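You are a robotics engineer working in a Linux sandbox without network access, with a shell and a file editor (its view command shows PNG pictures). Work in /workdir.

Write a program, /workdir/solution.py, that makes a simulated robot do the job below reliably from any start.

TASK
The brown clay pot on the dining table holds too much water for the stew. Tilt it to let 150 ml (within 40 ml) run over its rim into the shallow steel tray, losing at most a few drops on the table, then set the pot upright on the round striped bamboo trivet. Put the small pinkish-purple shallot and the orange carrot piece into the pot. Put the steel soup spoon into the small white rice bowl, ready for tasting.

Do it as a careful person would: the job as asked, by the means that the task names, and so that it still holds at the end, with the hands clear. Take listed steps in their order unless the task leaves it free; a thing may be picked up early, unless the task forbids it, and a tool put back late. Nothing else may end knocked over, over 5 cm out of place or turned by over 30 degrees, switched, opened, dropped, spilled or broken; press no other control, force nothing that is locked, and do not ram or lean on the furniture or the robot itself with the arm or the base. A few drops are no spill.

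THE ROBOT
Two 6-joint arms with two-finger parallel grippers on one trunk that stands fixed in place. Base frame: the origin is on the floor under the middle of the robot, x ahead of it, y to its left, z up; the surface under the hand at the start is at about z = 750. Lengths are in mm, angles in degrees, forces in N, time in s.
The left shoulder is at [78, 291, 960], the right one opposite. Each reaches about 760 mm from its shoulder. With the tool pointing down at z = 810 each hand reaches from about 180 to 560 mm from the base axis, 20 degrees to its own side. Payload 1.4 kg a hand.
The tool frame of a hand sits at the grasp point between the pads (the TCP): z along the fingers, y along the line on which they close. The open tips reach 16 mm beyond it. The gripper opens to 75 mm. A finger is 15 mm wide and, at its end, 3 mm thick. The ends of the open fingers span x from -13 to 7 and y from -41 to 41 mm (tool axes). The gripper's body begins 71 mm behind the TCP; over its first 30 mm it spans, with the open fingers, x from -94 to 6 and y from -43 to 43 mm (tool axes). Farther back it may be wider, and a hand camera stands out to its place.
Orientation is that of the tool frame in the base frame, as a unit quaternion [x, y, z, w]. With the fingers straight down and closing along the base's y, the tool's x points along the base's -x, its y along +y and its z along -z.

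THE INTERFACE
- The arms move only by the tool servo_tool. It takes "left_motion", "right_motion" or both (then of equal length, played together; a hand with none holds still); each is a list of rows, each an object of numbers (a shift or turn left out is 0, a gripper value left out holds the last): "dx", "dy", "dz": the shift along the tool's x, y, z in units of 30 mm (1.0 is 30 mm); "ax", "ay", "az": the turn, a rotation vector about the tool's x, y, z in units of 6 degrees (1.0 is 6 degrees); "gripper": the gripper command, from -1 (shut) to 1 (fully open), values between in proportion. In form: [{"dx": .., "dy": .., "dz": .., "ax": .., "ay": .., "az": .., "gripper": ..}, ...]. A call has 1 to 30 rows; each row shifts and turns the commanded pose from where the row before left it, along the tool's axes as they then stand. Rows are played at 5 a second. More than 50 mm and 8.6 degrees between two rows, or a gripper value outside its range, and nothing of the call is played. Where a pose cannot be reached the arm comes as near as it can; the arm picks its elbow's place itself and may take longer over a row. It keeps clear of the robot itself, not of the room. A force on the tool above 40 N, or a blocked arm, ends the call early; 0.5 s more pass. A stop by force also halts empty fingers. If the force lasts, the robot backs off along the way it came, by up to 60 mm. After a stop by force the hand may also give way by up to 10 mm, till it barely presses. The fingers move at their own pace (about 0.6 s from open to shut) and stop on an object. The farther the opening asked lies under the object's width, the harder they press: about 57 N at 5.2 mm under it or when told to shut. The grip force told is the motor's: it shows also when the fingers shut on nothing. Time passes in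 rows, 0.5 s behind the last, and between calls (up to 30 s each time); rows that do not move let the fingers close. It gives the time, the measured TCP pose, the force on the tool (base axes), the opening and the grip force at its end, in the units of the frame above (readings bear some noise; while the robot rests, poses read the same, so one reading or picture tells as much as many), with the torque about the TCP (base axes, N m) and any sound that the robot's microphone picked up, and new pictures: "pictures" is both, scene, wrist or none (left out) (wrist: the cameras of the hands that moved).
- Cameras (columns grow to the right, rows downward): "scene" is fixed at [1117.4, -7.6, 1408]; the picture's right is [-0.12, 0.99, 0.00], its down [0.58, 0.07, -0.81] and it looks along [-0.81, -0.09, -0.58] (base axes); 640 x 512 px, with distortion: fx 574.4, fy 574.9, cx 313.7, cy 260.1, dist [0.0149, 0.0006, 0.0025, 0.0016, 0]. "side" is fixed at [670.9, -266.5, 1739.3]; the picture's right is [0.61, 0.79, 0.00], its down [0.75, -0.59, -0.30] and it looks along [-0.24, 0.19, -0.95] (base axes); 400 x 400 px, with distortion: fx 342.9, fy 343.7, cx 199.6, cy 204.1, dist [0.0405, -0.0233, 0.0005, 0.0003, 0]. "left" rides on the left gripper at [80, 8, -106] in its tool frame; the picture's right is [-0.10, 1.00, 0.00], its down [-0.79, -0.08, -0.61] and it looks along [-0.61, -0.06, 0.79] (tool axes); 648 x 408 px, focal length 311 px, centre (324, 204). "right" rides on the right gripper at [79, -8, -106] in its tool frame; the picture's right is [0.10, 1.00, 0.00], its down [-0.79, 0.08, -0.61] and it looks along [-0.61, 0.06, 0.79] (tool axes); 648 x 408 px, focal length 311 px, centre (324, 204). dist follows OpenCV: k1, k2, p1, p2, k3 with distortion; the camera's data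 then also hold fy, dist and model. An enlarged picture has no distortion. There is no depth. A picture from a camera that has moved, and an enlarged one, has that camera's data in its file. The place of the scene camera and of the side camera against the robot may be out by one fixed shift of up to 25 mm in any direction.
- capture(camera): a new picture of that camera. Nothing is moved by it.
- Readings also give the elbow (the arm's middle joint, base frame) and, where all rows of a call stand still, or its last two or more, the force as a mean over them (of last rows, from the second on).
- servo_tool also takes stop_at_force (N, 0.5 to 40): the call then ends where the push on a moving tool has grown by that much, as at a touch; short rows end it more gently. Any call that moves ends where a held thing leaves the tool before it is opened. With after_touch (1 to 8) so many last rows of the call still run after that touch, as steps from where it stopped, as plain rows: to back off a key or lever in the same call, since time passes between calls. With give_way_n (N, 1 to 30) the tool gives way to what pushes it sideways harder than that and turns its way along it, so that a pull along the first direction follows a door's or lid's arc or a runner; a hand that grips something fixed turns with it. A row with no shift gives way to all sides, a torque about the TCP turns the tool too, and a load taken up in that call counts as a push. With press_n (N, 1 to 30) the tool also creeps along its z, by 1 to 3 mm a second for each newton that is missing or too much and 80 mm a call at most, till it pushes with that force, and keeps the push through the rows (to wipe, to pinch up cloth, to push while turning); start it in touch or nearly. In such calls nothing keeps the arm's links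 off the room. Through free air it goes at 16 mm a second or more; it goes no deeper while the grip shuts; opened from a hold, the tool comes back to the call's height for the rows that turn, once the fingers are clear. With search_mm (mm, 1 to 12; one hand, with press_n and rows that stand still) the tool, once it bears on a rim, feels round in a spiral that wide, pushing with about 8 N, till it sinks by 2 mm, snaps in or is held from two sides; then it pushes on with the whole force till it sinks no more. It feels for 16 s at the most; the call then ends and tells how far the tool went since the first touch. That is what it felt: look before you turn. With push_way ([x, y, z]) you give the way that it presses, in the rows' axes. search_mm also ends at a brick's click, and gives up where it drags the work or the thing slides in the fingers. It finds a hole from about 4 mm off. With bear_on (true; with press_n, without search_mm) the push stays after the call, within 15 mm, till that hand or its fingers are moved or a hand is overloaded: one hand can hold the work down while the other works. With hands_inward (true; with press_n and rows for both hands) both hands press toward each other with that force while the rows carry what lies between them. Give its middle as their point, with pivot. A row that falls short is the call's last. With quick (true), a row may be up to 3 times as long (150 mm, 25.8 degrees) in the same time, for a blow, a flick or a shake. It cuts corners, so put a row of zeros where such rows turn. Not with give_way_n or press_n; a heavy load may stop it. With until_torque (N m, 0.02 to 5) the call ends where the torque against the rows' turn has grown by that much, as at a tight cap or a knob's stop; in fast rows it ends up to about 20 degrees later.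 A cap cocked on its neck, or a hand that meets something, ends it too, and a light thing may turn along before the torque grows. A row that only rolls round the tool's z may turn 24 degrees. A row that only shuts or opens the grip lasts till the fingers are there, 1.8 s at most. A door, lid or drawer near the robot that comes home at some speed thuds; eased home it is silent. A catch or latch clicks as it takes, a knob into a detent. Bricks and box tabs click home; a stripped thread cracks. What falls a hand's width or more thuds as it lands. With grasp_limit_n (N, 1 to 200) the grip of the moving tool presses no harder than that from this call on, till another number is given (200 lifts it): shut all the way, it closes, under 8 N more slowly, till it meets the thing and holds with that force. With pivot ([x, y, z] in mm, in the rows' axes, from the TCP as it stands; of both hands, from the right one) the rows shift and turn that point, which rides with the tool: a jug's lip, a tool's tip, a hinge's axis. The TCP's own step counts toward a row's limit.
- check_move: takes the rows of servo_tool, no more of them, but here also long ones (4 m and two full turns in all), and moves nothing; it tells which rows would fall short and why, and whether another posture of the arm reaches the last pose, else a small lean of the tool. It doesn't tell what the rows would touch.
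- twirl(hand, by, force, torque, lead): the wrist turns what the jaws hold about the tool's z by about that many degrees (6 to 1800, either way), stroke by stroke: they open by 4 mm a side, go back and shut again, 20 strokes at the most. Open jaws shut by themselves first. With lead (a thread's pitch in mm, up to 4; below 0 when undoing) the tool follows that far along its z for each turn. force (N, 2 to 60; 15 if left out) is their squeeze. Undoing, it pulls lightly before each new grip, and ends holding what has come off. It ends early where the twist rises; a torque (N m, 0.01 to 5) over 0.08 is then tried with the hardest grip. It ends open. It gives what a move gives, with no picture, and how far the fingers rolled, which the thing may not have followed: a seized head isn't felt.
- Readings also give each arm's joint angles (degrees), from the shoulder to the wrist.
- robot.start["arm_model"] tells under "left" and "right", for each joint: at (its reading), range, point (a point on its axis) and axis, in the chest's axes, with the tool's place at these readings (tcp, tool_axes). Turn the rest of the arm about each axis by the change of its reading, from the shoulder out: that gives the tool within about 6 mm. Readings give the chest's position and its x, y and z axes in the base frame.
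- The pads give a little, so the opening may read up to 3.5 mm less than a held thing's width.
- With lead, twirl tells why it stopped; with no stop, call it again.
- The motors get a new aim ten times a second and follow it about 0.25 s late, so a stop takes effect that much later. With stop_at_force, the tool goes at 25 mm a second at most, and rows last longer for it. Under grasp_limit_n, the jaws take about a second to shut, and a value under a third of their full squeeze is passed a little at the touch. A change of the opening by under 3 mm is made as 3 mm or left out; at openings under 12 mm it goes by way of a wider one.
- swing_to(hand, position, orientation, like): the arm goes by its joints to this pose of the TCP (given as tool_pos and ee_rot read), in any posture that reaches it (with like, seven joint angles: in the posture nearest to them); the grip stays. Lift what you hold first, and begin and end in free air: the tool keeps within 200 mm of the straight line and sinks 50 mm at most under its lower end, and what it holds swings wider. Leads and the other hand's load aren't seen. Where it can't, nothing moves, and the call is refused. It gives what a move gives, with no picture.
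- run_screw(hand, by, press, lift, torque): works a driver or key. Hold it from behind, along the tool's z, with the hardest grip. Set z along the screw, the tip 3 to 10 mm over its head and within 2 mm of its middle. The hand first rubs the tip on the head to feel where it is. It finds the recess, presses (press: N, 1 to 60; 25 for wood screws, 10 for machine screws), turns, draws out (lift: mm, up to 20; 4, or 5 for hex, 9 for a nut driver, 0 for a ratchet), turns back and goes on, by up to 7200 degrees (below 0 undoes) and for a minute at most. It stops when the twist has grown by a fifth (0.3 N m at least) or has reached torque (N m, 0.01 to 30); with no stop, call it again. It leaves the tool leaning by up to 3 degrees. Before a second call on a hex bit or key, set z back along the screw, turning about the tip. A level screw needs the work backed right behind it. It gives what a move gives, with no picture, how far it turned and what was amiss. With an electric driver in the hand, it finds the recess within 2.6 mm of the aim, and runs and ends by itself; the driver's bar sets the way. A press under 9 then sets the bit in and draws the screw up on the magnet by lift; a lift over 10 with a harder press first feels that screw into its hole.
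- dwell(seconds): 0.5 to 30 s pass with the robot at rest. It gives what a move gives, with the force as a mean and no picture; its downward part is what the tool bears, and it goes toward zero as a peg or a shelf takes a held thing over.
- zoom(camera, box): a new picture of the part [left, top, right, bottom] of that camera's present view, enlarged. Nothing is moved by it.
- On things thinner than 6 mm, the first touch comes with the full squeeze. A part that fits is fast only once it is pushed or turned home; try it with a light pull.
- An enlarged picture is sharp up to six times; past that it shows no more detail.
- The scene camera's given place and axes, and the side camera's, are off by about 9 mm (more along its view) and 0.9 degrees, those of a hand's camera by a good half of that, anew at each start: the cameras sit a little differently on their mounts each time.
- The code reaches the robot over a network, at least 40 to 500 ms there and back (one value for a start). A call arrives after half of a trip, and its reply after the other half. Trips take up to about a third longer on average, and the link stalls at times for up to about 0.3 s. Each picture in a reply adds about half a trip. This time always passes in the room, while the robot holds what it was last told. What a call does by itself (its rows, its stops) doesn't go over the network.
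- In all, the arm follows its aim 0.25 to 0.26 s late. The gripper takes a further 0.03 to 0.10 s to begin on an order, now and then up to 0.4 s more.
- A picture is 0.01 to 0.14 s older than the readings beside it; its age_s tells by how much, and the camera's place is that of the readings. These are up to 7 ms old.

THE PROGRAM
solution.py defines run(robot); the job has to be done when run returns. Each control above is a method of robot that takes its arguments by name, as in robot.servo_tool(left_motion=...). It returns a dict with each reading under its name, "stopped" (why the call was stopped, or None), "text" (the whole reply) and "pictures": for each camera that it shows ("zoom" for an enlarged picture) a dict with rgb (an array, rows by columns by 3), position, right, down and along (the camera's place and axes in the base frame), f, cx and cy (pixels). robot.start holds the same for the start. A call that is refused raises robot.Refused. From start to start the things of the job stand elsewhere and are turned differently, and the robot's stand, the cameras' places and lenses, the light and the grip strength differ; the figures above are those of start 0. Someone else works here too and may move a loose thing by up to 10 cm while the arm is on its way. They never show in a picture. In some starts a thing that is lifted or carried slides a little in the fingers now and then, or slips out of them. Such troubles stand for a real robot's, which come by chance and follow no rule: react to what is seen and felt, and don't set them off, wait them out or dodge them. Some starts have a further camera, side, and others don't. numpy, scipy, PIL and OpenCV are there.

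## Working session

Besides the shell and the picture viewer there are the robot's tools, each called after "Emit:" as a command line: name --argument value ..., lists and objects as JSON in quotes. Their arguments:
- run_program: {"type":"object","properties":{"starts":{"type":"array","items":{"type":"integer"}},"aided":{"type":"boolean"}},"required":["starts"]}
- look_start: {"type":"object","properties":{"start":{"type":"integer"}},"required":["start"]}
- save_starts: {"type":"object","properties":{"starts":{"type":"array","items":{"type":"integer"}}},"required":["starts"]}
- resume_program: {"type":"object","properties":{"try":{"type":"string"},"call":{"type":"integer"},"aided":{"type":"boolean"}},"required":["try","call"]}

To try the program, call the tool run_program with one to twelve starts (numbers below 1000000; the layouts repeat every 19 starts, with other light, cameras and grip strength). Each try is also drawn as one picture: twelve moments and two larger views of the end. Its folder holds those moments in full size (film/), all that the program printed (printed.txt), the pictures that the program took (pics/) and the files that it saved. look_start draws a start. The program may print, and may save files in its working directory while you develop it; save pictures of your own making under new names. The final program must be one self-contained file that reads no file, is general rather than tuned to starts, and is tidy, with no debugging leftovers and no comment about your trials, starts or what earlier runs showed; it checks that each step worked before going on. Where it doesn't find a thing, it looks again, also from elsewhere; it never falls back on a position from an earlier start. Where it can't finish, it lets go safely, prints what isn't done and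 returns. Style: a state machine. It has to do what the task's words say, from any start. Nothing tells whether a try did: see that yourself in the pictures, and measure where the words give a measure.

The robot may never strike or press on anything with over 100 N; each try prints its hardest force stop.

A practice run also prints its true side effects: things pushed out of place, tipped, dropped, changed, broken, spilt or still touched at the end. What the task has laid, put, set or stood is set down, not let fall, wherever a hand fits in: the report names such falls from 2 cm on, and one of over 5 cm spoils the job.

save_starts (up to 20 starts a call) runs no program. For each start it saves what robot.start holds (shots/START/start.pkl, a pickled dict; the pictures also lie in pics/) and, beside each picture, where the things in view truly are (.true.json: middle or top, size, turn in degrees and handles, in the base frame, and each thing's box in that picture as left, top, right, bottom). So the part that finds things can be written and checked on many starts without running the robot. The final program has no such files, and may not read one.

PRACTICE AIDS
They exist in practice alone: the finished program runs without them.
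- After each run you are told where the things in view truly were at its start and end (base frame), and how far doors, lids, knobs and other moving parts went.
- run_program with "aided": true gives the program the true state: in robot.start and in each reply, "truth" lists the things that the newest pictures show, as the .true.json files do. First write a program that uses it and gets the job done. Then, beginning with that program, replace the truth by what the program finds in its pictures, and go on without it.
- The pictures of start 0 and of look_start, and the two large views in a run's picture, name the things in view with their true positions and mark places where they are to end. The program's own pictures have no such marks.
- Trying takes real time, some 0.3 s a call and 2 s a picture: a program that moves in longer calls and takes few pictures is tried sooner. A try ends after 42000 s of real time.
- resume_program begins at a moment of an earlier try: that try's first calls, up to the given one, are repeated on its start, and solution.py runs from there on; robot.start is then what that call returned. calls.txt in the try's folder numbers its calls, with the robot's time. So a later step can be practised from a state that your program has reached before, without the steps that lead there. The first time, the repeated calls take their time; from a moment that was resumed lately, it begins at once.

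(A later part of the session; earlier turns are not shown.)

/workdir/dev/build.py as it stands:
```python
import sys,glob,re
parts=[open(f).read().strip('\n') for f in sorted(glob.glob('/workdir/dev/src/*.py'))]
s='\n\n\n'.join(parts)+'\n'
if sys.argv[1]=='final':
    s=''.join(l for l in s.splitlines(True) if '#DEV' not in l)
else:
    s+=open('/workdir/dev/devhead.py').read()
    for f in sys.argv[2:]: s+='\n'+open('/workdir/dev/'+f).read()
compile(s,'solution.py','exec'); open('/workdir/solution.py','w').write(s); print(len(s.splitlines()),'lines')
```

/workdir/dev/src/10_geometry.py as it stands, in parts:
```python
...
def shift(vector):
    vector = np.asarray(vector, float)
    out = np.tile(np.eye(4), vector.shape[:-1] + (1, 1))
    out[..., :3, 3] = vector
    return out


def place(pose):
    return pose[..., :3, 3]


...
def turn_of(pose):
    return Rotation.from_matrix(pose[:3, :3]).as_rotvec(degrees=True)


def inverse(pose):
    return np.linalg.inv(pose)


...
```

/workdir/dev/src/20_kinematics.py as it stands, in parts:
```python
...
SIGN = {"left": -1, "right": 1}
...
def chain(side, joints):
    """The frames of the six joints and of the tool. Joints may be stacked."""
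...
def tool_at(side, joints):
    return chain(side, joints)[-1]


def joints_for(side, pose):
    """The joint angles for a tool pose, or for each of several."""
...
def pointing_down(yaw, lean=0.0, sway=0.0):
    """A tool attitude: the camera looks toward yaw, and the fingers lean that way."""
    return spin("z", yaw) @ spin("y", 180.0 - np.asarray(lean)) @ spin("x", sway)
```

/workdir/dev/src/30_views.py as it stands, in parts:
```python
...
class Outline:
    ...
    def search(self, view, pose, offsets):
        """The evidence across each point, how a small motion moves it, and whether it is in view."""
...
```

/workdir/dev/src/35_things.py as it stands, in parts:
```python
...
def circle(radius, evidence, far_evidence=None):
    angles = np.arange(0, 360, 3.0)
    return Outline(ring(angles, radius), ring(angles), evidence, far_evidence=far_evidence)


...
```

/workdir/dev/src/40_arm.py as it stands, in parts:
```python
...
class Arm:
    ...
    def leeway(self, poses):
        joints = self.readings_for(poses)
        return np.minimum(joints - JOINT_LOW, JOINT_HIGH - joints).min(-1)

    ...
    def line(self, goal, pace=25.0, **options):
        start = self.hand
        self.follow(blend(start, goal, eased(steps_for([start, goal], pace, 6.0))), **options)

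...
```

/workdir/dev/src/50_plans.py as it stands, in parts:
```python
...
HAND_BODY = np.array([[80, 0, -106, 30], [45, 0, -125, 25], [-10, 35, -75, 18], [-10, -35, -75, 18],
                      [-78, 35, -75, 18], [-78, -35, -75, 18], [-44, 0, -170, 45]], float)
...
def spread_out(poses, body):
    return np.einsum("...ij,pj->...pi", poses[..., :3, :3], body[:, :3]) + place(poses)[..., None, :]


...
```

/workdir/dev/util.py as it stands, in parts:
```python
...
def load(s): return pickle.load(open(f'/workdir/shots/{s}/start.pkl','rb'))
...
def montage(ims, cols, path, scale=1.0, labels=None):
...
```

```bash
cd /workdir; grep -v -e truth runs/010_start395/log.txt | sed -n '/STATE stand_pot/,/STATE take_spoon/p' | grep -v -e zoomed -e align -e foods | cut -c1-180; grep -e truth runs/010_start395/log.txt | python3 -c "
import sys,re
for l in sys.stdin:
    m=re.search(r'\[clay pot \[([^\]]*)\] (\S+)',l)
    if m: print(l.split()[:2],m.group(1),m.group(2))" | uniq -f2
```

```text
50.9 #54 STATE stand_pot
50.9 #58 stand -0.07
50.9 #58 carry [0 174.72] -0.26
58.6 #59    . right [258.4 -17.2 825.8] F [-1.6 -2.4 -9.2] w 6.60 53.80 
63.2 #60    . right [215.3  76.2 826.4] F [ -0.9 -10.4  -7.8] w 6.60 53.90 
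63.2 #60 moved right 50 short [ 1.2  0.2 -0.   0.  -2.4 -1.8] miss [-13.4   6.6  -0.7] q [ 66.  33.  97.  46.  71. -87.]
63.2 #61 hold [-10.  -63.5 -23.5] [ 1.8 -1.2  0. ] 0.26 6.60
63.2 #62 room scene [  3.9   4.  -10.4] 5.88 0.85
63.2 #62 watch [263.6 134.  815.8] 5.38 {'scene': 370, 'hand': None} [257.00 124.00 802.00]
63.2 #63 confirm trivet [ 0.9 -0.4  0.6] 0.75
66.3 #64    . right [216.9  82.3 813.8] F [8.8 5.5 0.4] w 6.60 53.90 
66.3 #64 moved right 15 short [ 1.   1.3  2.2 -0.4 -3.1 -1.5] miss [-20.9  -7.  -17. ] q [ 65.  33. 100.  40.  68. -89.]
67.3 #65    . right [198.4 102.3 817.5] F [ 0.   2.1 -0.8] w 33.50 0.00 
69.1 #66    . right [220.3 102.4 928. ] F [-0.6  0.6 -4.5] w 33.50 0.00 
69.1 #66 moved right 6 short [-0.6  3.5  0.5  2.7  2.1  1.9] miss [  1.4 -20.9 -29.7] q [ 63.  22.  92.  52.  61. -99.]
69.1 #66 TROUBLE the right hand did not get where it was sent
69.1 #66 STATE recover
69.1 #66 STATE take_pot
69.1 #68 pot plan 0.08
76.1 #69    . right [ 306.  -464.   993.3] F [ 1.6 -1.4  1.4] w 33.50 0.00 
78.7 #70    . right [ 233.5 -515.6 1004.8] F [-0.6  1.5 -2.6] w 33.50 0.10 
78.7 #70 moved right 40 short [ 2.4  1.2 -1.2 -0.8  2.1  2.3] miss [10.6 -3.  -0.3] q [-55.   1.  98.  71.  81.  -7.]
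83.5 #71    . left [305.7 197.8 882. ] F [ 2.9 -0.6  0.7] w 34.30 0.10 
83.5 #71 moved left 21 short [ 0.   0.1  0.2 -0.2  0.1 -0. ] miss [-0.1  0.3 -1.1] q [ 20.  -4. 131.  37.  77. -38.]
83.5 #72 look pot [258.6 129.  821. ] 0.99 0.64
83.5 #73 room scene [-1.2  4.3  2.5] 0.56 0.68
86.3 #74    . left [315.5 173.7 797.2] F [0.4 1.4 2. ] w 34.30 0.10 
86.3 #74 moved left 9 short [-0.2 -0.3 -0.6 -0.  -0.2 -0.1] miss [ 5.  -1.9  3.8] q [ 23.  13. 135.  18.  77. -34.]
86.3 #75 at rim [-2.2 -2.8 -1.3] 0.70
88.2 #76    . left [317.  172.  797.1] F [-2.3  1.4  0.5] w 6.80 54.70 
88.2 #76 closed 6.80
88.2 #76 STATE lift_pot
91.0 #77    . left [318.3 172.6 817.6] F [  3.   -0.8 -12.4] w 6.80 54.10 
91.0 #77 moved left 11 short [-0.1 -0.2  0.1  0.1 -0.3  0.3] miss [-1.3 -0.3  0.6] q [ 23.  12. 130.  25.  75. -35.]
91.0 #78 hold [-10.7 -69.7 -17.6] [-1.  -0.9  0. ] 0.56 6.80
91.0 #79 room scene [-1.   0.  -0.5] 2.04 0.54
91.0 #79 watch [262.5 132.2 809.7] 2.03 {'scene': 338, 'hand': 358} [259.00 136.00 809.00]
93.4 #80    . left [317.3 174.  826.1] F [  3.3  -1.2 -10.2] w 6.90 54.20 
93.4 #80 moved left 6 short [ 0.1 -0.1 -0.3  0.1 -0.1  0.1] miss [ 1.7 -1.7  2. ] q [ 22.   9. 132.  25.  75. -35.]
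93.4 #80 STATE stand_pot
93.4 #84 stand 0.08
93.4 #84 carry [0 -24.73] 0.10
96.2 #85    . left [307.5 144.7 820.9] F [-1.4  0.9 -7.8] w 6.90 54.10 
96.2 #85 moved left 8 short [-0.1 -0.5  0.2  0.  -0.4 -0. ] miss [-0.8 -0.3  1.5] q [ 28.  13. 128.  30.  71. -54.]
96.2 #86 hold [-10.7 -69.3 -17.8] [-0.  -0.1 -0. ] 0.54 6.90
96.2 #87 room scene [20.   0.7 21.9] 1.61 0.36
96.2 #88 room side [0. 0. 0.] 0.60 0.00
96.2 #88 watch [242.3 131.4 811.6] 0.60 {'hand': 358} [240.00 136.00 811.00]
96.2 #89 confirm trivet [-0.7  0.6  0. ] 0.81
100.6 #90    . left [308.5 145.9 797.1] F [ 2.8 -2.5  3.9] w 6.80 54.10 
100.6 #90 moved left 15 short [ 0.2  0.4  0.3 -0.3 -0.5 -0.1] miss [-3.  -1.2 -2.9] q [ 28.  16. 131.  23.  71. -54.]
101.6 #91    . left [309.1 144.  796. ] F [ 0.4 -0.6  2.3] w 33.80 0.10 
103.5 #92    . left [309.3 171.5 879.5] F [-0.7 -0.9 -3.3] w 33.80 0.10 
103.5 #92 moved left 6 short [ 0.1  0.5  0.3 -0.   0.2 -0. ] miss [-2.1  1.2 -3.7] q [ 23.   2. 125.  43.  70. -60.]
103.5 #92 STATE check_pot
103.5 #93 look pot [243.3 132.8 817.2] 0.94 0.70
103.5 #94 confirm trivet [-0.6 -0.2 -0.8] 0.71
103.5 #94 off centre 3.26
103.5 #95 room scene [ 0.7 -0.3  2.1] 0.67 0.66
103.5 #95 water after {'hand': np.float64(365.779331509403), 'scene': np.float64(350.91045300868143)} [130.31 128.69]
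103.5 #95 STATE spot_food
106.5 #98    . left [455.4 169.7 886.2] F [-5.4  2.1 -0.7] w 75.00 0.00 
106.5 #98 moved left 8 short [ 0.   0.2 -0.2  0.3  0.3 -0.1] miss [ 0.1  0.7 -0. ] q [ 23.  34.  81.  66.  88. -95.]
106.5 #99 look rice bowl [470.4 190.4 813.9] 0.95 0.57
106.5 #99 STATE pick_food
106.5 #99 food grip -0.22 15.00
108.9 #100    . left [463.7 245.9 868.2] F [ 0.5 -0.2  1.2] w 47.00 0.00 
108.9 #100 moved left 8 short [ 0.1  0.2  0.2 -0.   0.1  0.1] miss [-1.3 -0.2 -1.9] q [  7.  33.  86.  58.  74. -74.]
108.9 #101 look rice bowl [471.  190.4 813.1] 0.98 0.55
108.9 #101 food grip -0.12 15.00
110.6 #102    . left [464.4 226.6 804.5] F [-3.  -0.6  2.5] w 47.00 0.20 
110.6 #102 moved left 4 short [-0.3 -0.1 -0.1  0.1 -0.  -0.1] miss [0.7 1.7 0.9] q [ 10.  39.  91.  47.  74. -75.]
112.2 #103    . left [465.3 222.1 784.8] F [-0.4  0.   2.3] w 47.00 0.10 
112.2 #103 moved left 5 short [ 0.   0.3 -0.3  0.3  0.2 -0.2] miss [-0.   0.6 -0.6] q [ 10.  42.  93.  43.  74. -74.]
114.6 #104    . left [463.8 221.6 781.6] F [-0.8  0.5  0.9] w 26.00 13.40 
114.6 #104 closed 26.00
116.4 #105    . left [462.5 244.7 861.6] F [ 2.1 -0.8 -2.6] w 26.00 14.20 
116.4 #105 moved left 6 short [ 0.1 -0.3  0.  -0.1  0.   0. ] miss [ 0.8 -0.9  2. ] q [  7.  34.  86.  59.  73. -77.]
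116.4 #105 STATE drop_food
118.8 #106    . left [262.4 145.9 877.3] F [ 2.8 -1.5 -0.9] w 26.00 13.50 
118.8 #106 moved left 9 short [ 0.1  0.2  0.   0.2  0.2 -0.2] miss [-0.6  0.8 -0.8] q [ 46.   4. 124.  52.  88. -71.]
118.8 #107 look pot [243.6 132.8 818.2] 0.96 0.58
120.3 #108    . left [263.4 148.1 812.9] F [ 0.5 -1.3  1. ] w 26.00 13.80 
120.3 #108 moved left 4 short [ 0.1 -0.1 -0.1  0.1 -0.1  0.1] miss [-0.3 -0.7  0.7] q [ 45.  13. 131.  38.  88. -72.]
121.9 #109    . left [261.8 148.  791.5] F [0.  0.3 1.1] w 26.00 13.00 
121.9 #109 moved left 5 short [-0.2 -0.1  0.1 -0.4 -0.1 -0.1] miss [ 1.2 -0.5  0.2] q [ 45.  17. 133.  33.  88. -72.]
122.9 #110    . left [259.7 149.4 790. ] F [-1.   1.1  0.9] w 46.00 0.00 
124.7 #111    . left [260.8 148.6 875.8] F [ 2.2 -1.4 -1.9] w 46.00 0.10 
124.7 #111 moved left 6 short [ 0.1  0.3 -0.1  0.1  0.1  0.1] miss [-0.3  0.  -0.9] q [ 45.   5. 124.  53.  88. -72.]
124.7 #111 STATE check_food
124.7 #112 look pot [243.3 130.1 818.4] 0.97 0.58
124.7 #112 in pot [[ 16.7   9.1 -42.2]]
124.7 #112 STATE spot_food
127.3 #115    . left [454.5 173.1 885.6] F [-8.1  3.  -0.1] w 75.00 0.10 
127.3 #115 moved left 7 short [-0.1 -0.3  0.3 -0.3 -0.2  0. ] miss [ 0.1 -0.2  0.7] q [ 23.  35.  80.  67.  89. -94.]
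127.3 #116 look rice bowl [471.9 190.6 814.1] 0.94 0.56
127.3 #116 STATE pick_food
127.3 #116 food grip 0.04 15.00
129.8 #117    . left [465.4 208.5 862.4] F [-5.2  1.1 -0.1] w 45.00 0.10 
129.8 #117 moved left 7 short [-0.3  0.1 -0.9  0.7  0.  -0.5] miss [2.3 1.9 3. ] q [ 12.  36.  83.  59.  74. -74.]
129.8 #118 look rice bowl [470.8 190.1 812.6] 0.99 0.67
129.8 #118 food grip 0.07 15.00
131.3 #119    . left [468.2 192.7 805.8] F [2.  0.2 3.2] w 45.00 0.00 
131.3 #119 moved left 4 short [-0.   0.2  0.1 -0.2  0.1  0. ] miss [-0.1  0.5 -1.6] q [ 14.  41.  88.  48.  74. -73.]
133.1 #120    . left [466.9 188.7 781.6] F [-3.8  0.8  1.7] w 45.00 0.10 
133.1 #120 moved left 6 short [ 0.1 -0.2  0.  -0.3  0.1  0.3] miss [ 1.1 -1.1  1.4] q [ 15.  44.  89.  45.  74. -72.]
135.3 #121    . left [466.4 188.3 780.2] F [ 0.9 -0.7  1.6] w 24.30 15.90 
135.3 #121 closed 24.30
137.1 #122    . left [467.2 209.9 861.8] F [ 6.  -1.1 -2.5] w 24.30 15.10 
137.1 #122 moved left 6 short [-0.  -0.3  0.4 -0.4 -0.1  0.2] miss [-0.1 -0.2  0.6] q [ 12.  37.  82.  60.  74. -75.]
137.1 #122 STATE drop_food
139.7 #123    . left [242.6 141.6 874.6] F [ 2.5 -2.  -0.2] w 24.30 15.40 
139.7 #123 moved left 10 short [ 0.1  0.5 -0.   0.1  0.3  0.3] miss [-0.4  1.1 -2. ] q [ 40.  -0. 128.  55.  74. -98.]
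139.7 #124 look pot [240.  132.8 817.4] 0.84 0.51
141.3 #125    . left [224.  141.6 809.5] F [ 0.6 -0.3  1.9] w 24.30 14.90 
141.3 #125 moved left 4 short [-0.1 -0.4 -0.1  0.2 -0.2 -0.3] miss [ 0.9 -1.1  1.8] q [ 43.   6. 139.  38.  73. -95.]
142.4 #126    . left [222.6 141.  800.3] F [ 0.1 -0.3  0.9] w 24.30 15.60 
142.4 #126 moved left 5 short [ 0.9  1.8  1.1 -3.5 -0.2  0.7] miss [ -2.1  -4.1 -10.2] q [ 43.   8. 140.  35.  73. -95.]
143.4 #127    . left [222.1 141.  800.1] F [-0.2  1.   1.1] w 44.30 0.10 
145.2 #128    . left [242.  156.1 895.1] F [-0.8  1.7 -3. ] w 44.30 0.10 
145.2 #128 moved left 6 short [ 0.6  1.   2.2 -3.2 -0.4  0.6] miss [ -2.5  -2.4 -12.9] q [  37.   -3.  126.   62.   74. -101.]
145.2 #128 TROUBLE the left hand did not get where it was sent
145.2 #128 STATE recover
145.2 #128 STATE spot_food
147.7 #131    . left [456.2 171.9 891.2] F [-7.2  2.7 -1.5] w 75.00 0.10 
147.7 #131 moved left 7 short [ 0.3  0.4  0.6 -0.4  0.2  0.2] miss [-2.2 -0.7 -5.5] q [ 23.  33.  82.  66.  88. -94.]
147.7 #132 look rice bowl [471.7 193.3 814.2] 0.94 0.58
147.7 #132 STATE seek_food
150.3 #133    . left [231.3 115.4 894.1] F [ 3.3 -1.8  0.7] w 75.00 0.10 
150.3 #133 moved left 9 short [-0.1  0.4  0.1  0.2 -0.3  0.1] miss [-1.5  0.9 -1.8] q [ 55.   4. 120.  56.  89. -53.]
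150.3 #134 look pot [241.3 133.7 817.5] 0.98 0.51
150.3 #134 in pot [[-21.9  -5.  -43.5]]
150.3 #134 STATE take_spoon
['7.3', '#3'] 531.00 -24.00 780.00 -98.00
['23.7', '#26'] 527.00 -24.00 788.00 -98.00
['26.0', '#29'] 524.00 -23.00 806.00 -98.00
['32.4', '#32'] 484.00 -271.00 814.00 144.00
['35.2', '#37'] 482.00 -278.00 802.00 144.00
['37.8', '#41'] 482.00 -282.00 801.00 145.00
['46.3', '#47'] 481.00 -284.00 800.00 144.00
['50.9', '#52'] 484.00 -277.00 806.00 143.00
['63.2', '#61'] 257.00 124.00 802.00 -45.00
['69.1', '#67'] 260.00 132.00 788.00 -45.00
['91.0', '#78'] 259.00 136.00 809.00 -48.00
['93.4', '#81'] 258.00 137.00 817.00 -48.00
['96.2', '#86'] 240.00 136.00 811.00 -72.00
['103.5', '#93'] 241.00 135.00 788.00 -72.00
```

View /workdir/runs/010_start395/film.png

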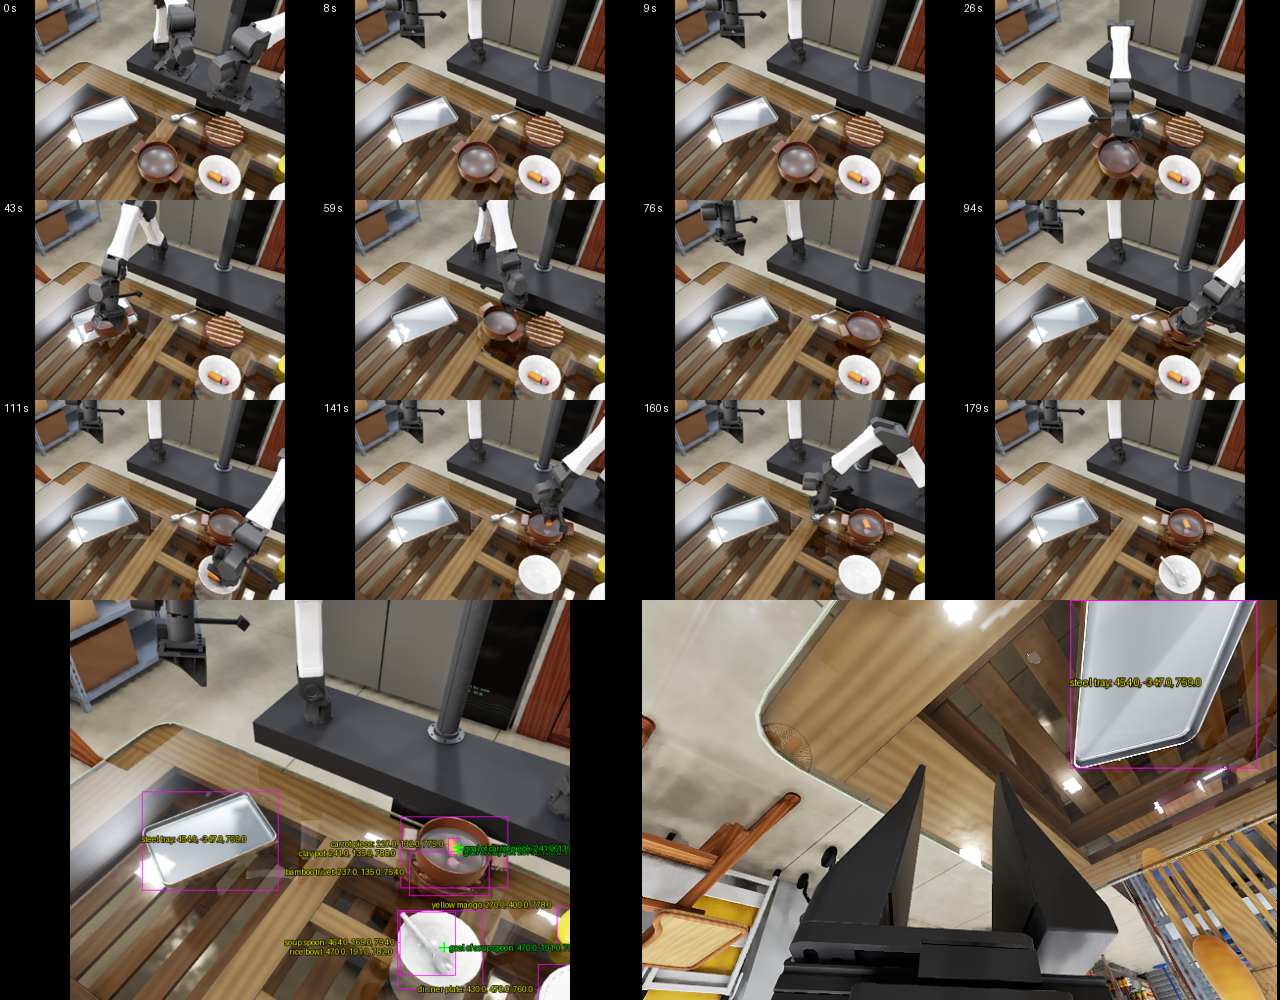

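```bash
cd /workdir/dev; cat > probe.py <<'E'
def run(robot):
    rng=np.random.default_rng(int(robot.start['left_tool_pos'][0]*10)); out=[]
    arms={s:Arm(robot,s) for s in ('right','left')}
    def ask(side,pose):
        ch=inverse(arms[side].read)@pose
        row=dict(zip(("dx","dy","dz","ax","ay","az"),np.r_[place(ch)/30,turn_of(ch)/6].tolist()))
        try: t=robot.check_move(**{side+'_motion':[row]})['text']
        except robot.Refused as e: t='REFUSED '+str(e)
        out.append((side,pose,t)); return t
    for side,q in (('right',[67.2,33.2,97,46,68.6,-88.8]),('right',[66,34.3,102.2,39.6,64.9,-90.5]),('left',[43.9,9.8,141.1,31.5,72.8,-94.3]),('left',[43,6,139,38,73,-95])):
        print(side,q,ask(side,tool_at(side,np.array(q,float)))[:400])
    n=0
    while n<400:
        side=('right','left')[n%2]
        p=shift([rng.uniform(150,330),-SIGN[side]*rng.uniform(-250,420),rng.uniform(765,900)])@pointing_down(rng.uniform(0,360),rng.uniform(-15,45),rng.uniform(-15,15))
        if leeway(side,p)>2: ask(side,p); n+=1
    pickle.dump(out,open('probe.pkl','wb'))
E
python3 build.py dev probe.py
```

```text
1986 lines
```

Emit:
run_program --starts '[0,1,2,3]' --aided true

```text
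start 0: the program ran to its end; ended at 176 s after 404 calls; force stops 0; side effects: none; picture: runs/011_start0/film.png
truly, at the start (base frame, mm): clay pot middle [539.0, -16.0, 780.0], turned 78.0 degrees; steel tray middle [429.0, -312.0, 759.0], turned -64.0 degrees; bamboo trivet middle [340.0, 140.0, 754.0], turned 1.0 degrees; shallot middle [566.0, 220.0, 778.0], turned 79.0 degrees; carrot piece middle [570.0, 179.0, 775.0], turned 90.0 degrees; soup spoon middle [368.0, -60.0, 754.0], turned -45.0 degrees; rice bowl middle [570.0, 190.0, 782.0], turned 90.0 degrees; yellow mango middle [370.0, 400.0, 778.0], turned 160.0 degrees
truly, at the end (base frame, mm): clay pot middle [539.0, -16.0, 780.0], turned 78.0 degrees; steel tray middle [429.0, -312.0, 759.0], turned -64.0 degrees; bamboo trivet middle [340.0, 140.0, 754.0], turned 1.0 degrees; shallot middle [566.0, 220.0, 778.0], turned 79.0 degrees; carrot piece middle [570.0, 179.0, 775.0], turned 90.0 degrees; soup spoon middle [368.0, -60.0, 754.0], turned -45.0 degrees; rice bowl middle [570.0, 190.0, 782.0], turned 90.0 degrees; yellow mango middle [370.0, 400.0, 778.0], turned 160.0 degrees
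right [67.2, 33.2, 97, 46, 68.6, -88.8] right hand would fall short: row 1 (row 1: the arm would meet the other arm; short by 117.0 mm and 74.0 degrees; no clear posture reaches the last pose from here; it does with the tool turned by [12.0, 27.0, 2.0] degrees about the base axes)
right [66, 34.3, 102.2, 39.6, 64.9, -90.5] right hand would fall short: row 1 (row 1: the arm would meet the other arm; short by 64.0 mm and 37.0 degrees; no clear posture reaches the last pose from here)
left [43.9, 9.8, 141.1, 31.5, 72.8, -94.3] left hand would fall short: row 1 (row 1: the arm would meet the robot's body; short by 22.0 mm and 13.0 degrees; no clear posture reaches the last pose from here; it does with the tool turned by [0.0, 15.0, -3.0] degrees about the base axes)
left [43, 6, 139, 38, 73, -95] left hand would fall short: row 1 (row 1: the arm would meet the robot's body; short by 6.0 mm and 4.0 degrees; no clear posture reaches the last pose from here; it does with the tool turned by [11.0, 10.0, -4.0] degrees about the base axes)

start 1: the program ran to its end; ended at 146 s after 404 calls; force stops 0; side effects: none; picture: runs/011_start1/film.png
truly, at the start (base frame, mm): clay pot middle [505.0, 77.0, 780.0], turned -2.0 degrees; steel tray middle [562.0, -172.0, 759.0], turned 24.0 degrees; bamboo trivet middle [302.0, 298.0, 754.0], turned 112.0 degrees; shallot middle [516.0, 320.0, 778.0], turned 79.0 degrees; carrot piece middle [520.0, 279.0, 775.0], turned 90.0 degrees; soup spoon middle [302.0, 60.0, 754.0], turned -37.0 degrees; rice bowl middle [520.0, 290.0, 782.0], turned 90.0 degrees; yellow mango middle [320.0, 500.0, 778.0], turned 160.0 degrees; dinner plate middle [480.0, 570.0, 760.0], turned 90.0 degrees
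truly, at the end (base frame, mm): clay pot middle [505.0, 77.0, 780.0], turned -2.0 degrees; steel tray middle [562.0, -172.0, 759.0], turned 24.0 degrees; bamboo trivet middle [302.0, 298.0, 754.0], turned 112.0 degrees; shallot middle [516.0, 320.0, 778.0], turned 79.0 degrees; carrot piece middle [520.0, 279.0, 775.0], turned 90.0 degrees; soup spoon middle [302.0, 60.0, 754.0], turned -37.0 degrees; rice bowl middle [520.0, 290.0, 782.0], turned 90.0 degrees; yellow mango middle [320.0, 500.0, 778.0], turned 160.0 degrees; dinner plate middle [480.0, 570.0, 760.0], turned 90.0 degrees
right [67.2, 33.2, 97, 46, 68.6, -88.8] right hand would fall short: row 1 (row 1: the arm would meet the robot's body; short by 26.0 mm and 19.0 degrees; no clear posture reaches the last pose from here; it does with the tool turned by [-5.0, 13.0, 5.0] degrees about the base axes)
right [66, 34.3, 102.2, 39.6, 64.9, -90.5] right hand would fall short: row 1 (row 1: the arm would meet the robot's body; short by 49.0 mm and 33.0 degrees; no clear posture reaches the last pose from here; it does with the tool turned by [-9.0, 26.0, 10.0] degrees about the base axes)
left [43.9, 9.8, 141.1, 31.5, 72.8, -94.3] left hand would fall short: row 1 (row 1: the arm would meet the robot's body; short by 26.0 mm and 13.0 degrees; no clear posture reaches the last pose from here; it does with the tool turned by [0.0, 15.0, -3.0] degrees about the base axes)
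left [43, 6, 139, 38, 73, -95] left hand would fall short: row 1 (row 1: the arm would meet the robot's body; short by 7.0 mm and 4.0 degrees; no clear posture reaches the last pose from here; it does with the tool turned by [-10.0, 11.0, 0.0] degrees about the base axes)

start 2: the program ran to its end; ended at 48 s after 404 calls; force stops 0; side effects: none; picture: runs/011_start2/film.png
truly, at the start (base frame, mm): clay pot middle [520.0, 40.0, 780.0], turned 90.0 degrees; steel tray middle [463.0, -247.0, 759.0], turned 63.0 degrees; bamboo trivet middle [373.0, 265.0, 754.0], turned 161.0 degrees; shallot middle [566.0, 270.0, 778.0], turned 79.0 degrees; carrot piece middle [570.0, 229.0, 775.0], turned 90.0 degrees; soup spoon middle [375.0, 78.0, 754.0], turned 134.0 degrees; rice bowl middle [570.0, 240.0, 782.0], turned 90.0 degrees; yellow mango middle [370.0, 450.0, 778.0], turned 160.0 degrees; dinner plate middle [530.0, 520.0, 760.0], turned 90.0 degrees
truly, at the end (base frame, mm): clay pot middle [520.0, 40.0, 780.0], turned 90.0 degrees; steel tray middle [463.0, -247.0, 759.0], turned 63.0 degrees; bamboo trivet middle [373.0, 265.0, 754.0], turned 161.0 degrees; shallot middle [566.0, 270.0, 778.0], turned 79.0 degrees; carrot piece middle [570.0, 229.0, 775.0], turned 90.0 degrees; soup spoon middle [375.0, 78.0, 754.0], turned 134.0 degrees; rice bowl middle [570.0, 240.0, 782.0], turned 90.0 degrees; yellow mango middle [370.0, 450.0, 778.0], turned 160.0 degrees; dinner plate middle [530.0, 520.0, 760.0], turned 90.0 degrees
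right [67.2, 33.2, 97, 46, 68.6, -88.8] right hand would fall short: row 1 (row 1: the arm would meet the robot's body; short by 30.0 mm and 20.0 degrees; no clear posture reaches the last pose from here; it does with the tool turned by [-5.0, 13.0, 5.0] degrees about the base axes)
right [66, 34.3, 102.2, 39.6, 64.9, -90.5] right hand would fall short: row 1 (row 1: the arm would meet the robot's body; short by 53.0 mm and 34.0 degrees; no clear posture reaches the last pose from here; it does with the tool turned by [-9.0, 26.0, 11.0] degrees about the base axes)
left [43.9, 9.8, 141.1, 31.5, 72.8, -94.3] left hand would fall short: row 1 (row 1: the arm would meet the robot's body; short by 23.0 mm and 12.0 degrees; no clear posture reaches the last pose from here; it does with the tool turned by [0.0, 15.0, -3.0] degrees about the base axes)
left [43, 6, 139, 38, 73, -95] left hand would fall short: row 1 (row 1: the arm would meet the robot's body; short by 6.0 mm and 3.0 degrees; no clear posture reaches the last pose from here; it does with the tool turned by [11.0, 10.0, -4.0] degrees about the base axes)

start 3: the program ran to its end; ended at 109 s after 404 calls; force stops 0; side effects: none; picture: runs/011_start3/film.png
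truly, at the start (base frame, mm): clay pot middle [529.0, 37.0, 780.0], turned 92.0 degrees; steel tray middle [473.0, -237.0, 759.0], turned 21.0 degrees; bamboo trivet middle [332.0, 292.0, 754.0], turned -86.0 degrees; shallot middle [566.0, 270.0, 778.0], turned 79.0 degrees; carrot piece middle [570.0, 229.0, 775.0], turned 90.0 degrees; soup spoon middle [394.0, 11.0, 754.0], turned 106.0 degrees; rice bowl middle [570.0, 240.0, 782.0], turned 90.0 degrees; yellow mango middle [370.0, 450.0, 778.0], turned 160.0 degrees; dinner plate middle [530.0, 520.0, 760.0], turned 90.0 degrees
truly, at the end (base frame, mm): clay pot middle [529.0, 37.0, 780.0], turned 92.0 degrees; steel tray middle [473.0, -237.0, 759.0], turned 21.0 degrees; bamboo trivet middle [332.0, 292.0, 754.0], turned -86.0 degrees; shallot middle [566.0, 270.0, 778.0], turned 79.0 degrees; carrot piece middle [570.0, 229.0, 775.0], turned 90.0 degrees; soup spoon middle [394.0, 11.0, 754.0], turned 106.0 degrees; rice bowl middle [570.0, 240.0, 782.0], turned 90.0 degrees; yellow mango middle [370.0, 450.0, 778.0], turned 160.0 degrees; dinner plate middle [530.0, 520.0, 760.0], turned 90.0 degrees
right [67.2, 33.2, 97, 46, 68.6, -88.8] right hand would fall short: row 1 (row 1: the arm would meet the robot's body; short by 30.0 mm and 20.0 degrees; no clear posture reaches the last pose from here; it does with the tool turned by [-5.0, 13.0, 5.0] degrees about the base axes)
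right [66, 34.3, 102.2, 39.6, 64.9, -90.5] right hand would fall short: row 1 (row 1: the arm would meet the robot's body; short by 57.0 mm and 35.0 degrees; no clear posture reaches the last pose from here; it does with the tool turned by [-9.0, 26.0, 11.0] degrees about the base axes)
left [43.9, 9.8, 141.1, 31.5, 72.8, -94.3] left hand would fall short: row 1 (row 1: the arm would meet the robot's body; short by 22.0 mm and 12.0 degrees; no clear posture reaches the last pose from here; it does with the tool turned by [0.0, 15.0, -3.0] degrees about the base axes)
left [43, 6, 139, 38, 73, -95] left hand would fall short: row 1 (row 1: the arm would meet the robot's body; short by 5.0 mm and 3.0 degrees; no clear posture reaches the last pose from here; it does with the tool turned by [11.0, 10.0, -4.0] degrees about the base axes)
```

```bash
cd /workdir/dev; cat > t27.py <<'E'
from lib import *
import re,collections
D=sum((pickle.load(open(f,'rb')) for f in glob.glob('../runs/011_*/probe.pkl')),[])
print(collections.Counter(re.sub(r'[-\d.]+','',t)[:130] for _,_,t in D).most_common(12))
E
python3 t27.py; python3 -c "
import cv2
a=cv2.imread('/workdir/runs/010_start395/film/05_59s.png') if 0 else None
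import glob;print(glob.glob('/workdir/runs/010_start395/film/*'))"
```

```text
[('every row is in reach', 785), ('left hand would fall short: row  (row : the arm would meet the other arm; short by  mm and  degrees; no clear posture reaches the ', 453), ("right hand would fall short: row  (row : the arm would meet the robot's body; short by  mm and  degrees; no clear posture reaches ", 171), ('right hand would fall short: row  (row : the arm would meet the other arm; short by  mm and  degrees; no clear posture reaches the', 95), ("left hand would fall short: row  (row : the arm would meet the robot's body; short by  mm and  degrees; no clear posture reaches t", 70), ('right hand would fall short: row  (row : the arm would meet the other arm; short by  mm and  degrees; another posture of the arm r', 22), ('left hand would fall short: row  (row : the arm would meet the other arm; short by  mm and  degrees; another posture of the arm re', 7), ('left hand would fall short: row  (row : joint  at its end ( is at the shoulder); short by  mm and  degrees; no clear posture reach', 4), ('right hand would fall short: row  (row : joint  at its end ( is at the shoulder); short by  mm and  degrees; no clear posture reac', 4), ('right hand would fall short: row  (row : joint  at its end ( is at the shoulder); short by  mm and  degrees; another posture of th', 3), ("right hand would fall short: row  (row : the arm would meet the robot's body; short by  mm and  degrees; another posture of the ar", 2)]
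['/workdir/runs/010_start395/film/10_160s.png', '/workdir/runs/010_start395/film/02_9s.png', '/workdir/runs/010_start395/film/03_26s.png', '/workdir/runs/010_start395/film/04_43s.png', '/workdir/runs/010_start395/film/09_141s.png', '/workdir/runs/010_start395/film/08_111s.png', '/workdir/runs/010_start395/film/00_0s.png', '/workdir/runs/010_start395/film/01_8s.png', '/workdir/runs/010_start395/film/05_59s.png', '/workdir/runs/010_start395/film/06_76s.png', '/workdir/runs/010_start395/film/11_179s.png', '/workdir/runs/010_start395/film/07_94s.png']
```

```bash
cd /workdir/dev; cat > t27.py <<'E'
from lib import *
import re,collections
D=sum((pickle.load(open(f,'rb')) for f in glob.glob('../runs/011_*/probe.pkl')),[])
D=[(s,p,('every' in t),t) for s,p,t in D if 'every' in t or ("robot's body" in t)]
P=np.array([d[1] for d in D]); ok=np.array([d[2] for d in D])
F=np.array([[place(f) for f in chain(s,joints_for(s,p))] for s,p,_,_ in D])
pts=spread_out(P,HAND_BODY)
old=(pts[...,0]-120-HAND_BODY[:,3]).min(-1)
print('old: bad but >0',(old[~ok]>0).sum(),'>20',(old[~ok]>20).sum(),'max',old[~ok].max(),'ok but<0',(old[ok]<0).sum())
def gaps(v):
    X,z0,z1=v[:3]
    allp=np.concatenate([pts,F[:,3:4]],1); r=v[3:11]
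    dx=allp[...,0]-X; dz=np.abs(allp[...,2]-(z0+z1)/2)-(z1-z0)/2
    return (np.hypot(np.maximum(dx,0),np.maximum(dz,0))+np.minimum(np.maximum(dx,dz),0)-r).min(-1)
v0=np.r_[120,900,960,HAND_BODY[:,3],45]
def loss(v): 
    g=gaps(v); return np.logaddexp(0,np.where(ok,-g,g)/3).sum()+0.002*((v[3:]-v0[3:])**2).sum()
r=optimize.minimize(loss,v0,method='Powell'); r=optimize.minimize(loss,r.x,method='Powell');print(r.x,r.fun); g=gaps(r.x); print(np.sort(g[~ok])[-12:],np.sort(g[ok])[:12])
for i in np.argsort(-np.where(ok,-99,g))[:8]: print(D[i][0],place(P[i]),F[i,4],F[i,3],pts[i,0],joints_for(D[i][0],P[i]).round(),round(g[i]),D[i][3][70:110])
print([round(x) for x in g[:4]], ok[:4])
E
python3 t27.py
```

```text
old: bad but >0 90 >20 45 max 52.78707627322629 ok but<0 106
[134.33 803.72 877.3    7.46  46.22  65.11  65.1   47.66  42.83  45.    45.  ] 289.7611675297857
[10.83 12.15 12.55 15.41 17.96 18.09 18.62 19.14 20.35 31.09 32.64 34.31] [-33.07 -30.32 -29.49 -25.39 -24.62 -19.3  -19.24 -16.4  -13.59 -13.08 -12.56 -12.03]
right [285.28 -50.36 786.94] [266.16  -2.05 950.93] [ 274.45    9.93 1023.48] [195.52  33.21 837.89] [ 55.  36. 105.  51. 119.  95.] 34 t's body; short by 11.0 mm and 2.0 degre
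left [303.27  87.56 771.48] [266.95  55.32 936.5 ] [ 263.23   59.72 1010.28] [193.23  33.14 822.11] [ 50.  28. 123.  25. 121.  71.] 33 's body; short by 25.0 mm and 4.0 degree
left [151.61 398.68 894.98] [ 212.33  419.62 1054.56] [ 218.3   424.31 1128.17] [ 104.39  347.51 1008.06] [-38. -12. 137.  61.  97.  -1.] 31 's body; short by 19.0 mm and 3.0 degree
right [172.73 -10.97 871.26] [ 254.31  -33.52 1021.01] [ 258.41  -27.9  1094.69] [124.23   3.4  994.05] [ 54.  20. 110.  55.  76.  69.] 20 t's body; short by 5.0 mm and 1.0 degree
left [151.81 185.59 878.25] [ 227.26  184.38 1032.84] [ 242.43  173.9  1104.5 ] [103.85 137.91 992.55] [ 35.  -5. 136.  63.  89.  60.] 19 's body; short by 7.0 mm and 1.0 degrees
right [ 288.07 -408.74  765.82] [ 224.58 -461.34  916.8 ] [ 220.34 -457.19  990.56] [ 190.61 -496.23  787.8 ] [-44.  18. 147.  11.  47. -85.] 19 t's body; short by 102.0 mm and 13.0 deg
right [ 288.15 -146.19  788.44] [238.68 -86.64 942.06] [ 241.46  -83.32 1015.93] [184.2  -68.52 816.7 ] [ 50.  21. 131.  31. 131.  84.] 18 t's body; short by 34.0 mm and 8.0 degre
left [276.97  78.76 777.31] [258.8  113.19 944.87] [ 234.72  135.82 1011.08] [175.7  139.53 838.04] [ 43.  15. 142.  -4.  90.  18.] 18 's body; short by 22.0 mm and 3.0 degree
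[-4, -27, -17, -3] [False False False False]
```

```bash
cd /workdir/dev; python3 -c "
from lib import *
ims=[cv2.imread(f'/workdir/runs/010_start395/film/{n}.png')[:,:,::-1] for n in ('01_8s','03_26s','05_59s','09_141s')]
print(ims[0].shape)
montage(ims,2,'../view/a.png')"
```

```text
(400, 640, 3)
```

View /workdir/view/a.png

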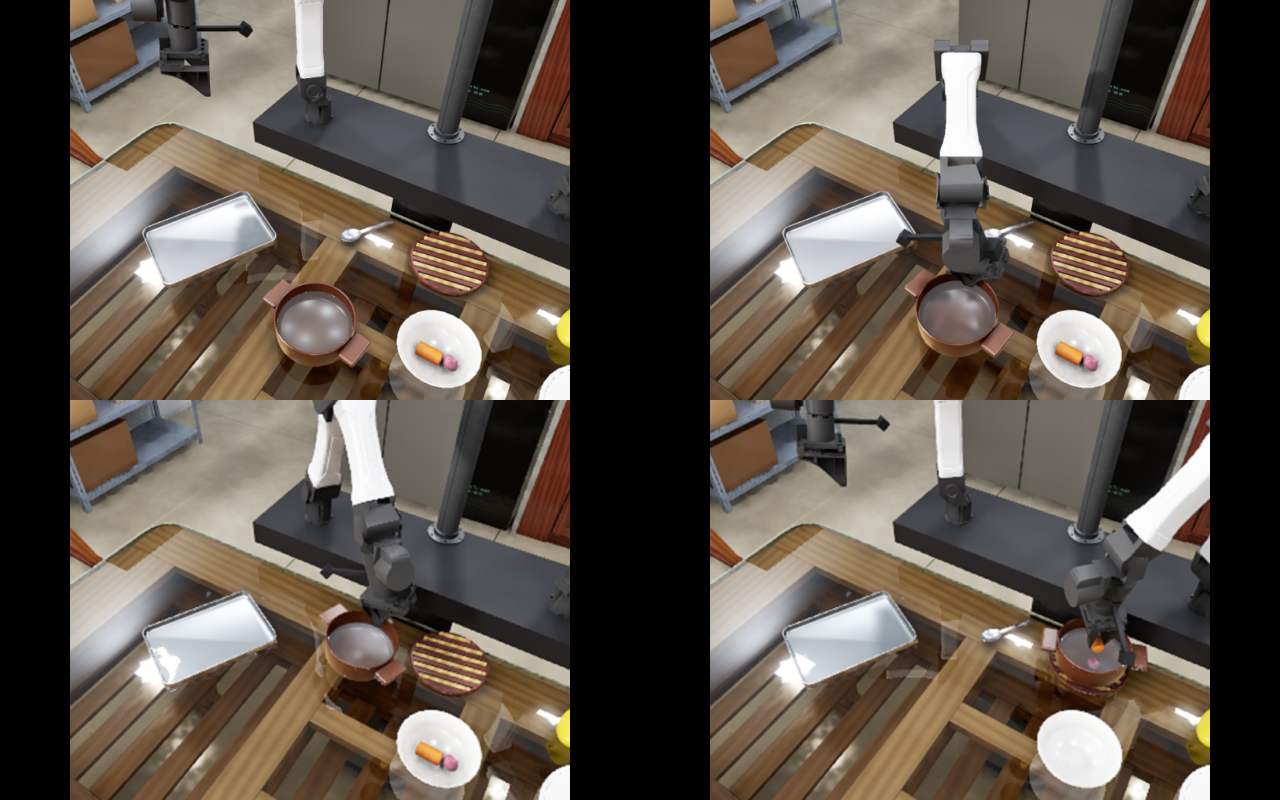

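```bash
cd /workdir/dev; cat >> t27.py <<'E'
ims=[]
allp=np.concatenate([pts,F[:,3:4]],1)
for k in (0,1,2,4,6,7):
    im=np.full((450,400,3),255,np.uint8)
    for x in (100,150,200,250): cv2.line(im,(int((x-30)*1.4),0),(int((x-30)*1.4),450),(200,200,200))
    for z in (800,850,900,950,1000,1050): cv2.line(im,(0,int((1100-z)*1.4)),(400,int((1100-z)*1.4)),(200,200,200))
    for p,o in zip(allp[:,k],ok): cv2.circle(im,(int((p[0]-30)*1.4),int((1100-p[2])*1.4)),2,(0,150,0) if o else (255,0,0),-1)
    ims.append(im)
montage(ims,3,'../view/a.png',labels=['cam','rod','front','back','wrist','j4'])
E
python3 t27.py >/dev/null
```

```text
(no output)
```

View /workdir/view/a.png

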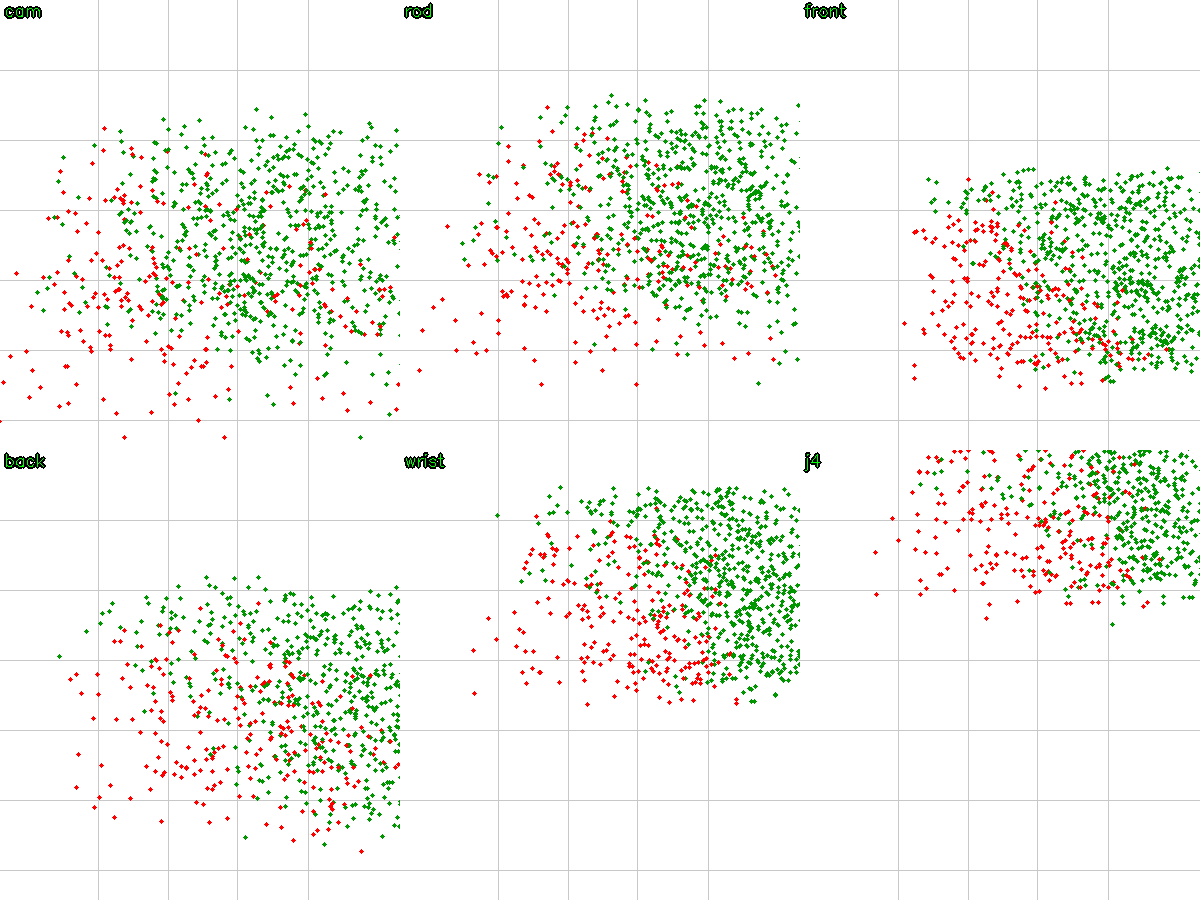

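```bash
cd /workdir/dev; cat > t28.py <<'E'
from lib import *
D=sum((pickle.load(open(f,'rb')) for f in glob.glob('../runs/011_*/probe.pkl')),[])
D=[(s,p,('every' in t),t) for s,p,t in D if 'every' in t or ("robot's body" in t)]
P=np.array([d[1] for d in D]); ok=np.array([d[2] for d in D])
B=np.array([[80,0,-106,0],[0,0,0,0],[-44,0,-75,0],[-44,0,-166,0]],float)
pts=spread_out(P,B)
def gaps(v):
    x0,z0,x1=v[:3]
    a=np.hypot(pts[...,0]-x0,pts[...,2]-z0)-v[3:7]
    b=np.hypot(pts[...,0]-x1,pts[...,1])-v[7:11]
    return np.concatenate([a,b],-1)
def loss(v): 
    g=gaps(v).min(-1); return np.minimum(np.logaddexp(0,np.where(ok,-g,g)/3),6).sum()
r=optimize.differential_evolution(loss,[(-100,150),(750,1000),(-100,100)]+[(0,330)]*8,seed=0,maxiter=400,tol=1e-3)
print(r.x,r.fun); G=gaps(r.x); g=G.min(-1); print(np.sort(g[~ok])[-12:],np.sort(g[ok])[:12]); print(np.bincount(G[~ok].argmin(-1),minlength=8))
for i in np.argsort(-np.where(ok,-99,g))[:8]: print(D[i][0],pts[i].round().tolist(),joints_for(D[i][0],P[i]).round(),round(g[i]),D[i][3][70:110])
im=np.full((500,1000,3),255,np.uint8)
for p,o in zip(pts[:,3],ok):
    if p[2]<1000: cv2.circle(im,(int(p[1]+500),int(p[0])),2,(0,150,0) if o else (255,0,0),-1)
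cv2.imwrite('../view/a.png',im[:,:,::-1])
E
python3 t28.py
```

```text
[147.33 825.18  67.28  44.08  56.33  99.1  124.1   17.26  19.46  21.55  11.44] 121.2924510499569
[ 5.16  5.28  5.63  5.76  6.79  7.88  8.39 10.25 10.54 11.89 11.9  13.61] [-33.78 -18.41 -12.93 -11.79 -10.93 -10.9   -9.07  -8.07  -7.36  -7.18  -6.35  -4.64]
[ 26 104 108   4   1   0   0   0]
left [[104.0, 348.0, 1008.0], [152.0, 399.0, 895.0], [198.0, 423.0, 964.0], [212.0, 420.0, 1054.0]] [-38. -12. 137.  61.  97.  -1.] 14 's body; short by 19.0 mm and 3.0 degree
right [[252.0, 67.0, 927.0], [207.0, 171.0, 858.0], [189.0, 177.0, 943.0], [194.0, 142.0, 1027.0]] [ 73.  41.  78.  40.  81. -45.] 12 t's body; short by 4.0 mm and 2.0 degree
right [[180.0, -107.0, 942.0], [203.0, -3.0, 864.0], [214.0, 16.0, 948.0], [212.0, -10.0, 1035.0]] [ 62.  13. 116.  35.  83. -11.] 12 t's body; short by 3.0 mm and 1.0 degree
right [[169.0, -258.0, 968.0], [197.0, -172.0, 870.0], [180.0, -133.0, 946.0], [158.0, -138.0, 1034.0]] [ 59. -16. 145.  41. 100. -30.] 11 t's body; short by 12.0 mm and 6.0 degre
right [[150.0, -241.0, 992.0], [192.0, -196.0, 874.0], [214.0, -144.0, 940.0], [213.0, -125.0, 1029.0]] [ 49.   1. 132.  56.  98.  -9.] 10 t's body; short by 13.0 mm and 3.0 degre
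left [[108.0, 57.0, 860.0], [234.0, 87.0, 831.0], [221.0, 81.0, 916.0], [164.0, 66.0, 986.0]] [ 66.   7. 136.  29. 130.  76.] 8 's body; short by 5.0 mm and 1.0 degrees
right [[165.0, -469.0, 898.0], [209.0, -383.0, 807.0], [238.0, -365.0, 887.0], [242.0, -385.0, 975.0]] [-25.   2. 146.  40.  79. -79.] 8 t's body; short by 10.0 mm and 1.0 degre
left [[242.0, 154.0, 936.0], [179.0, 52.0, 880.0], [165.0, 57.0, 966.0], [179.0, 99.0, 1045.0]] [ 59.  -9. 137.  32.  68. -65.] 7 's body; short by 5.0 mm and 2.0 degrees
```

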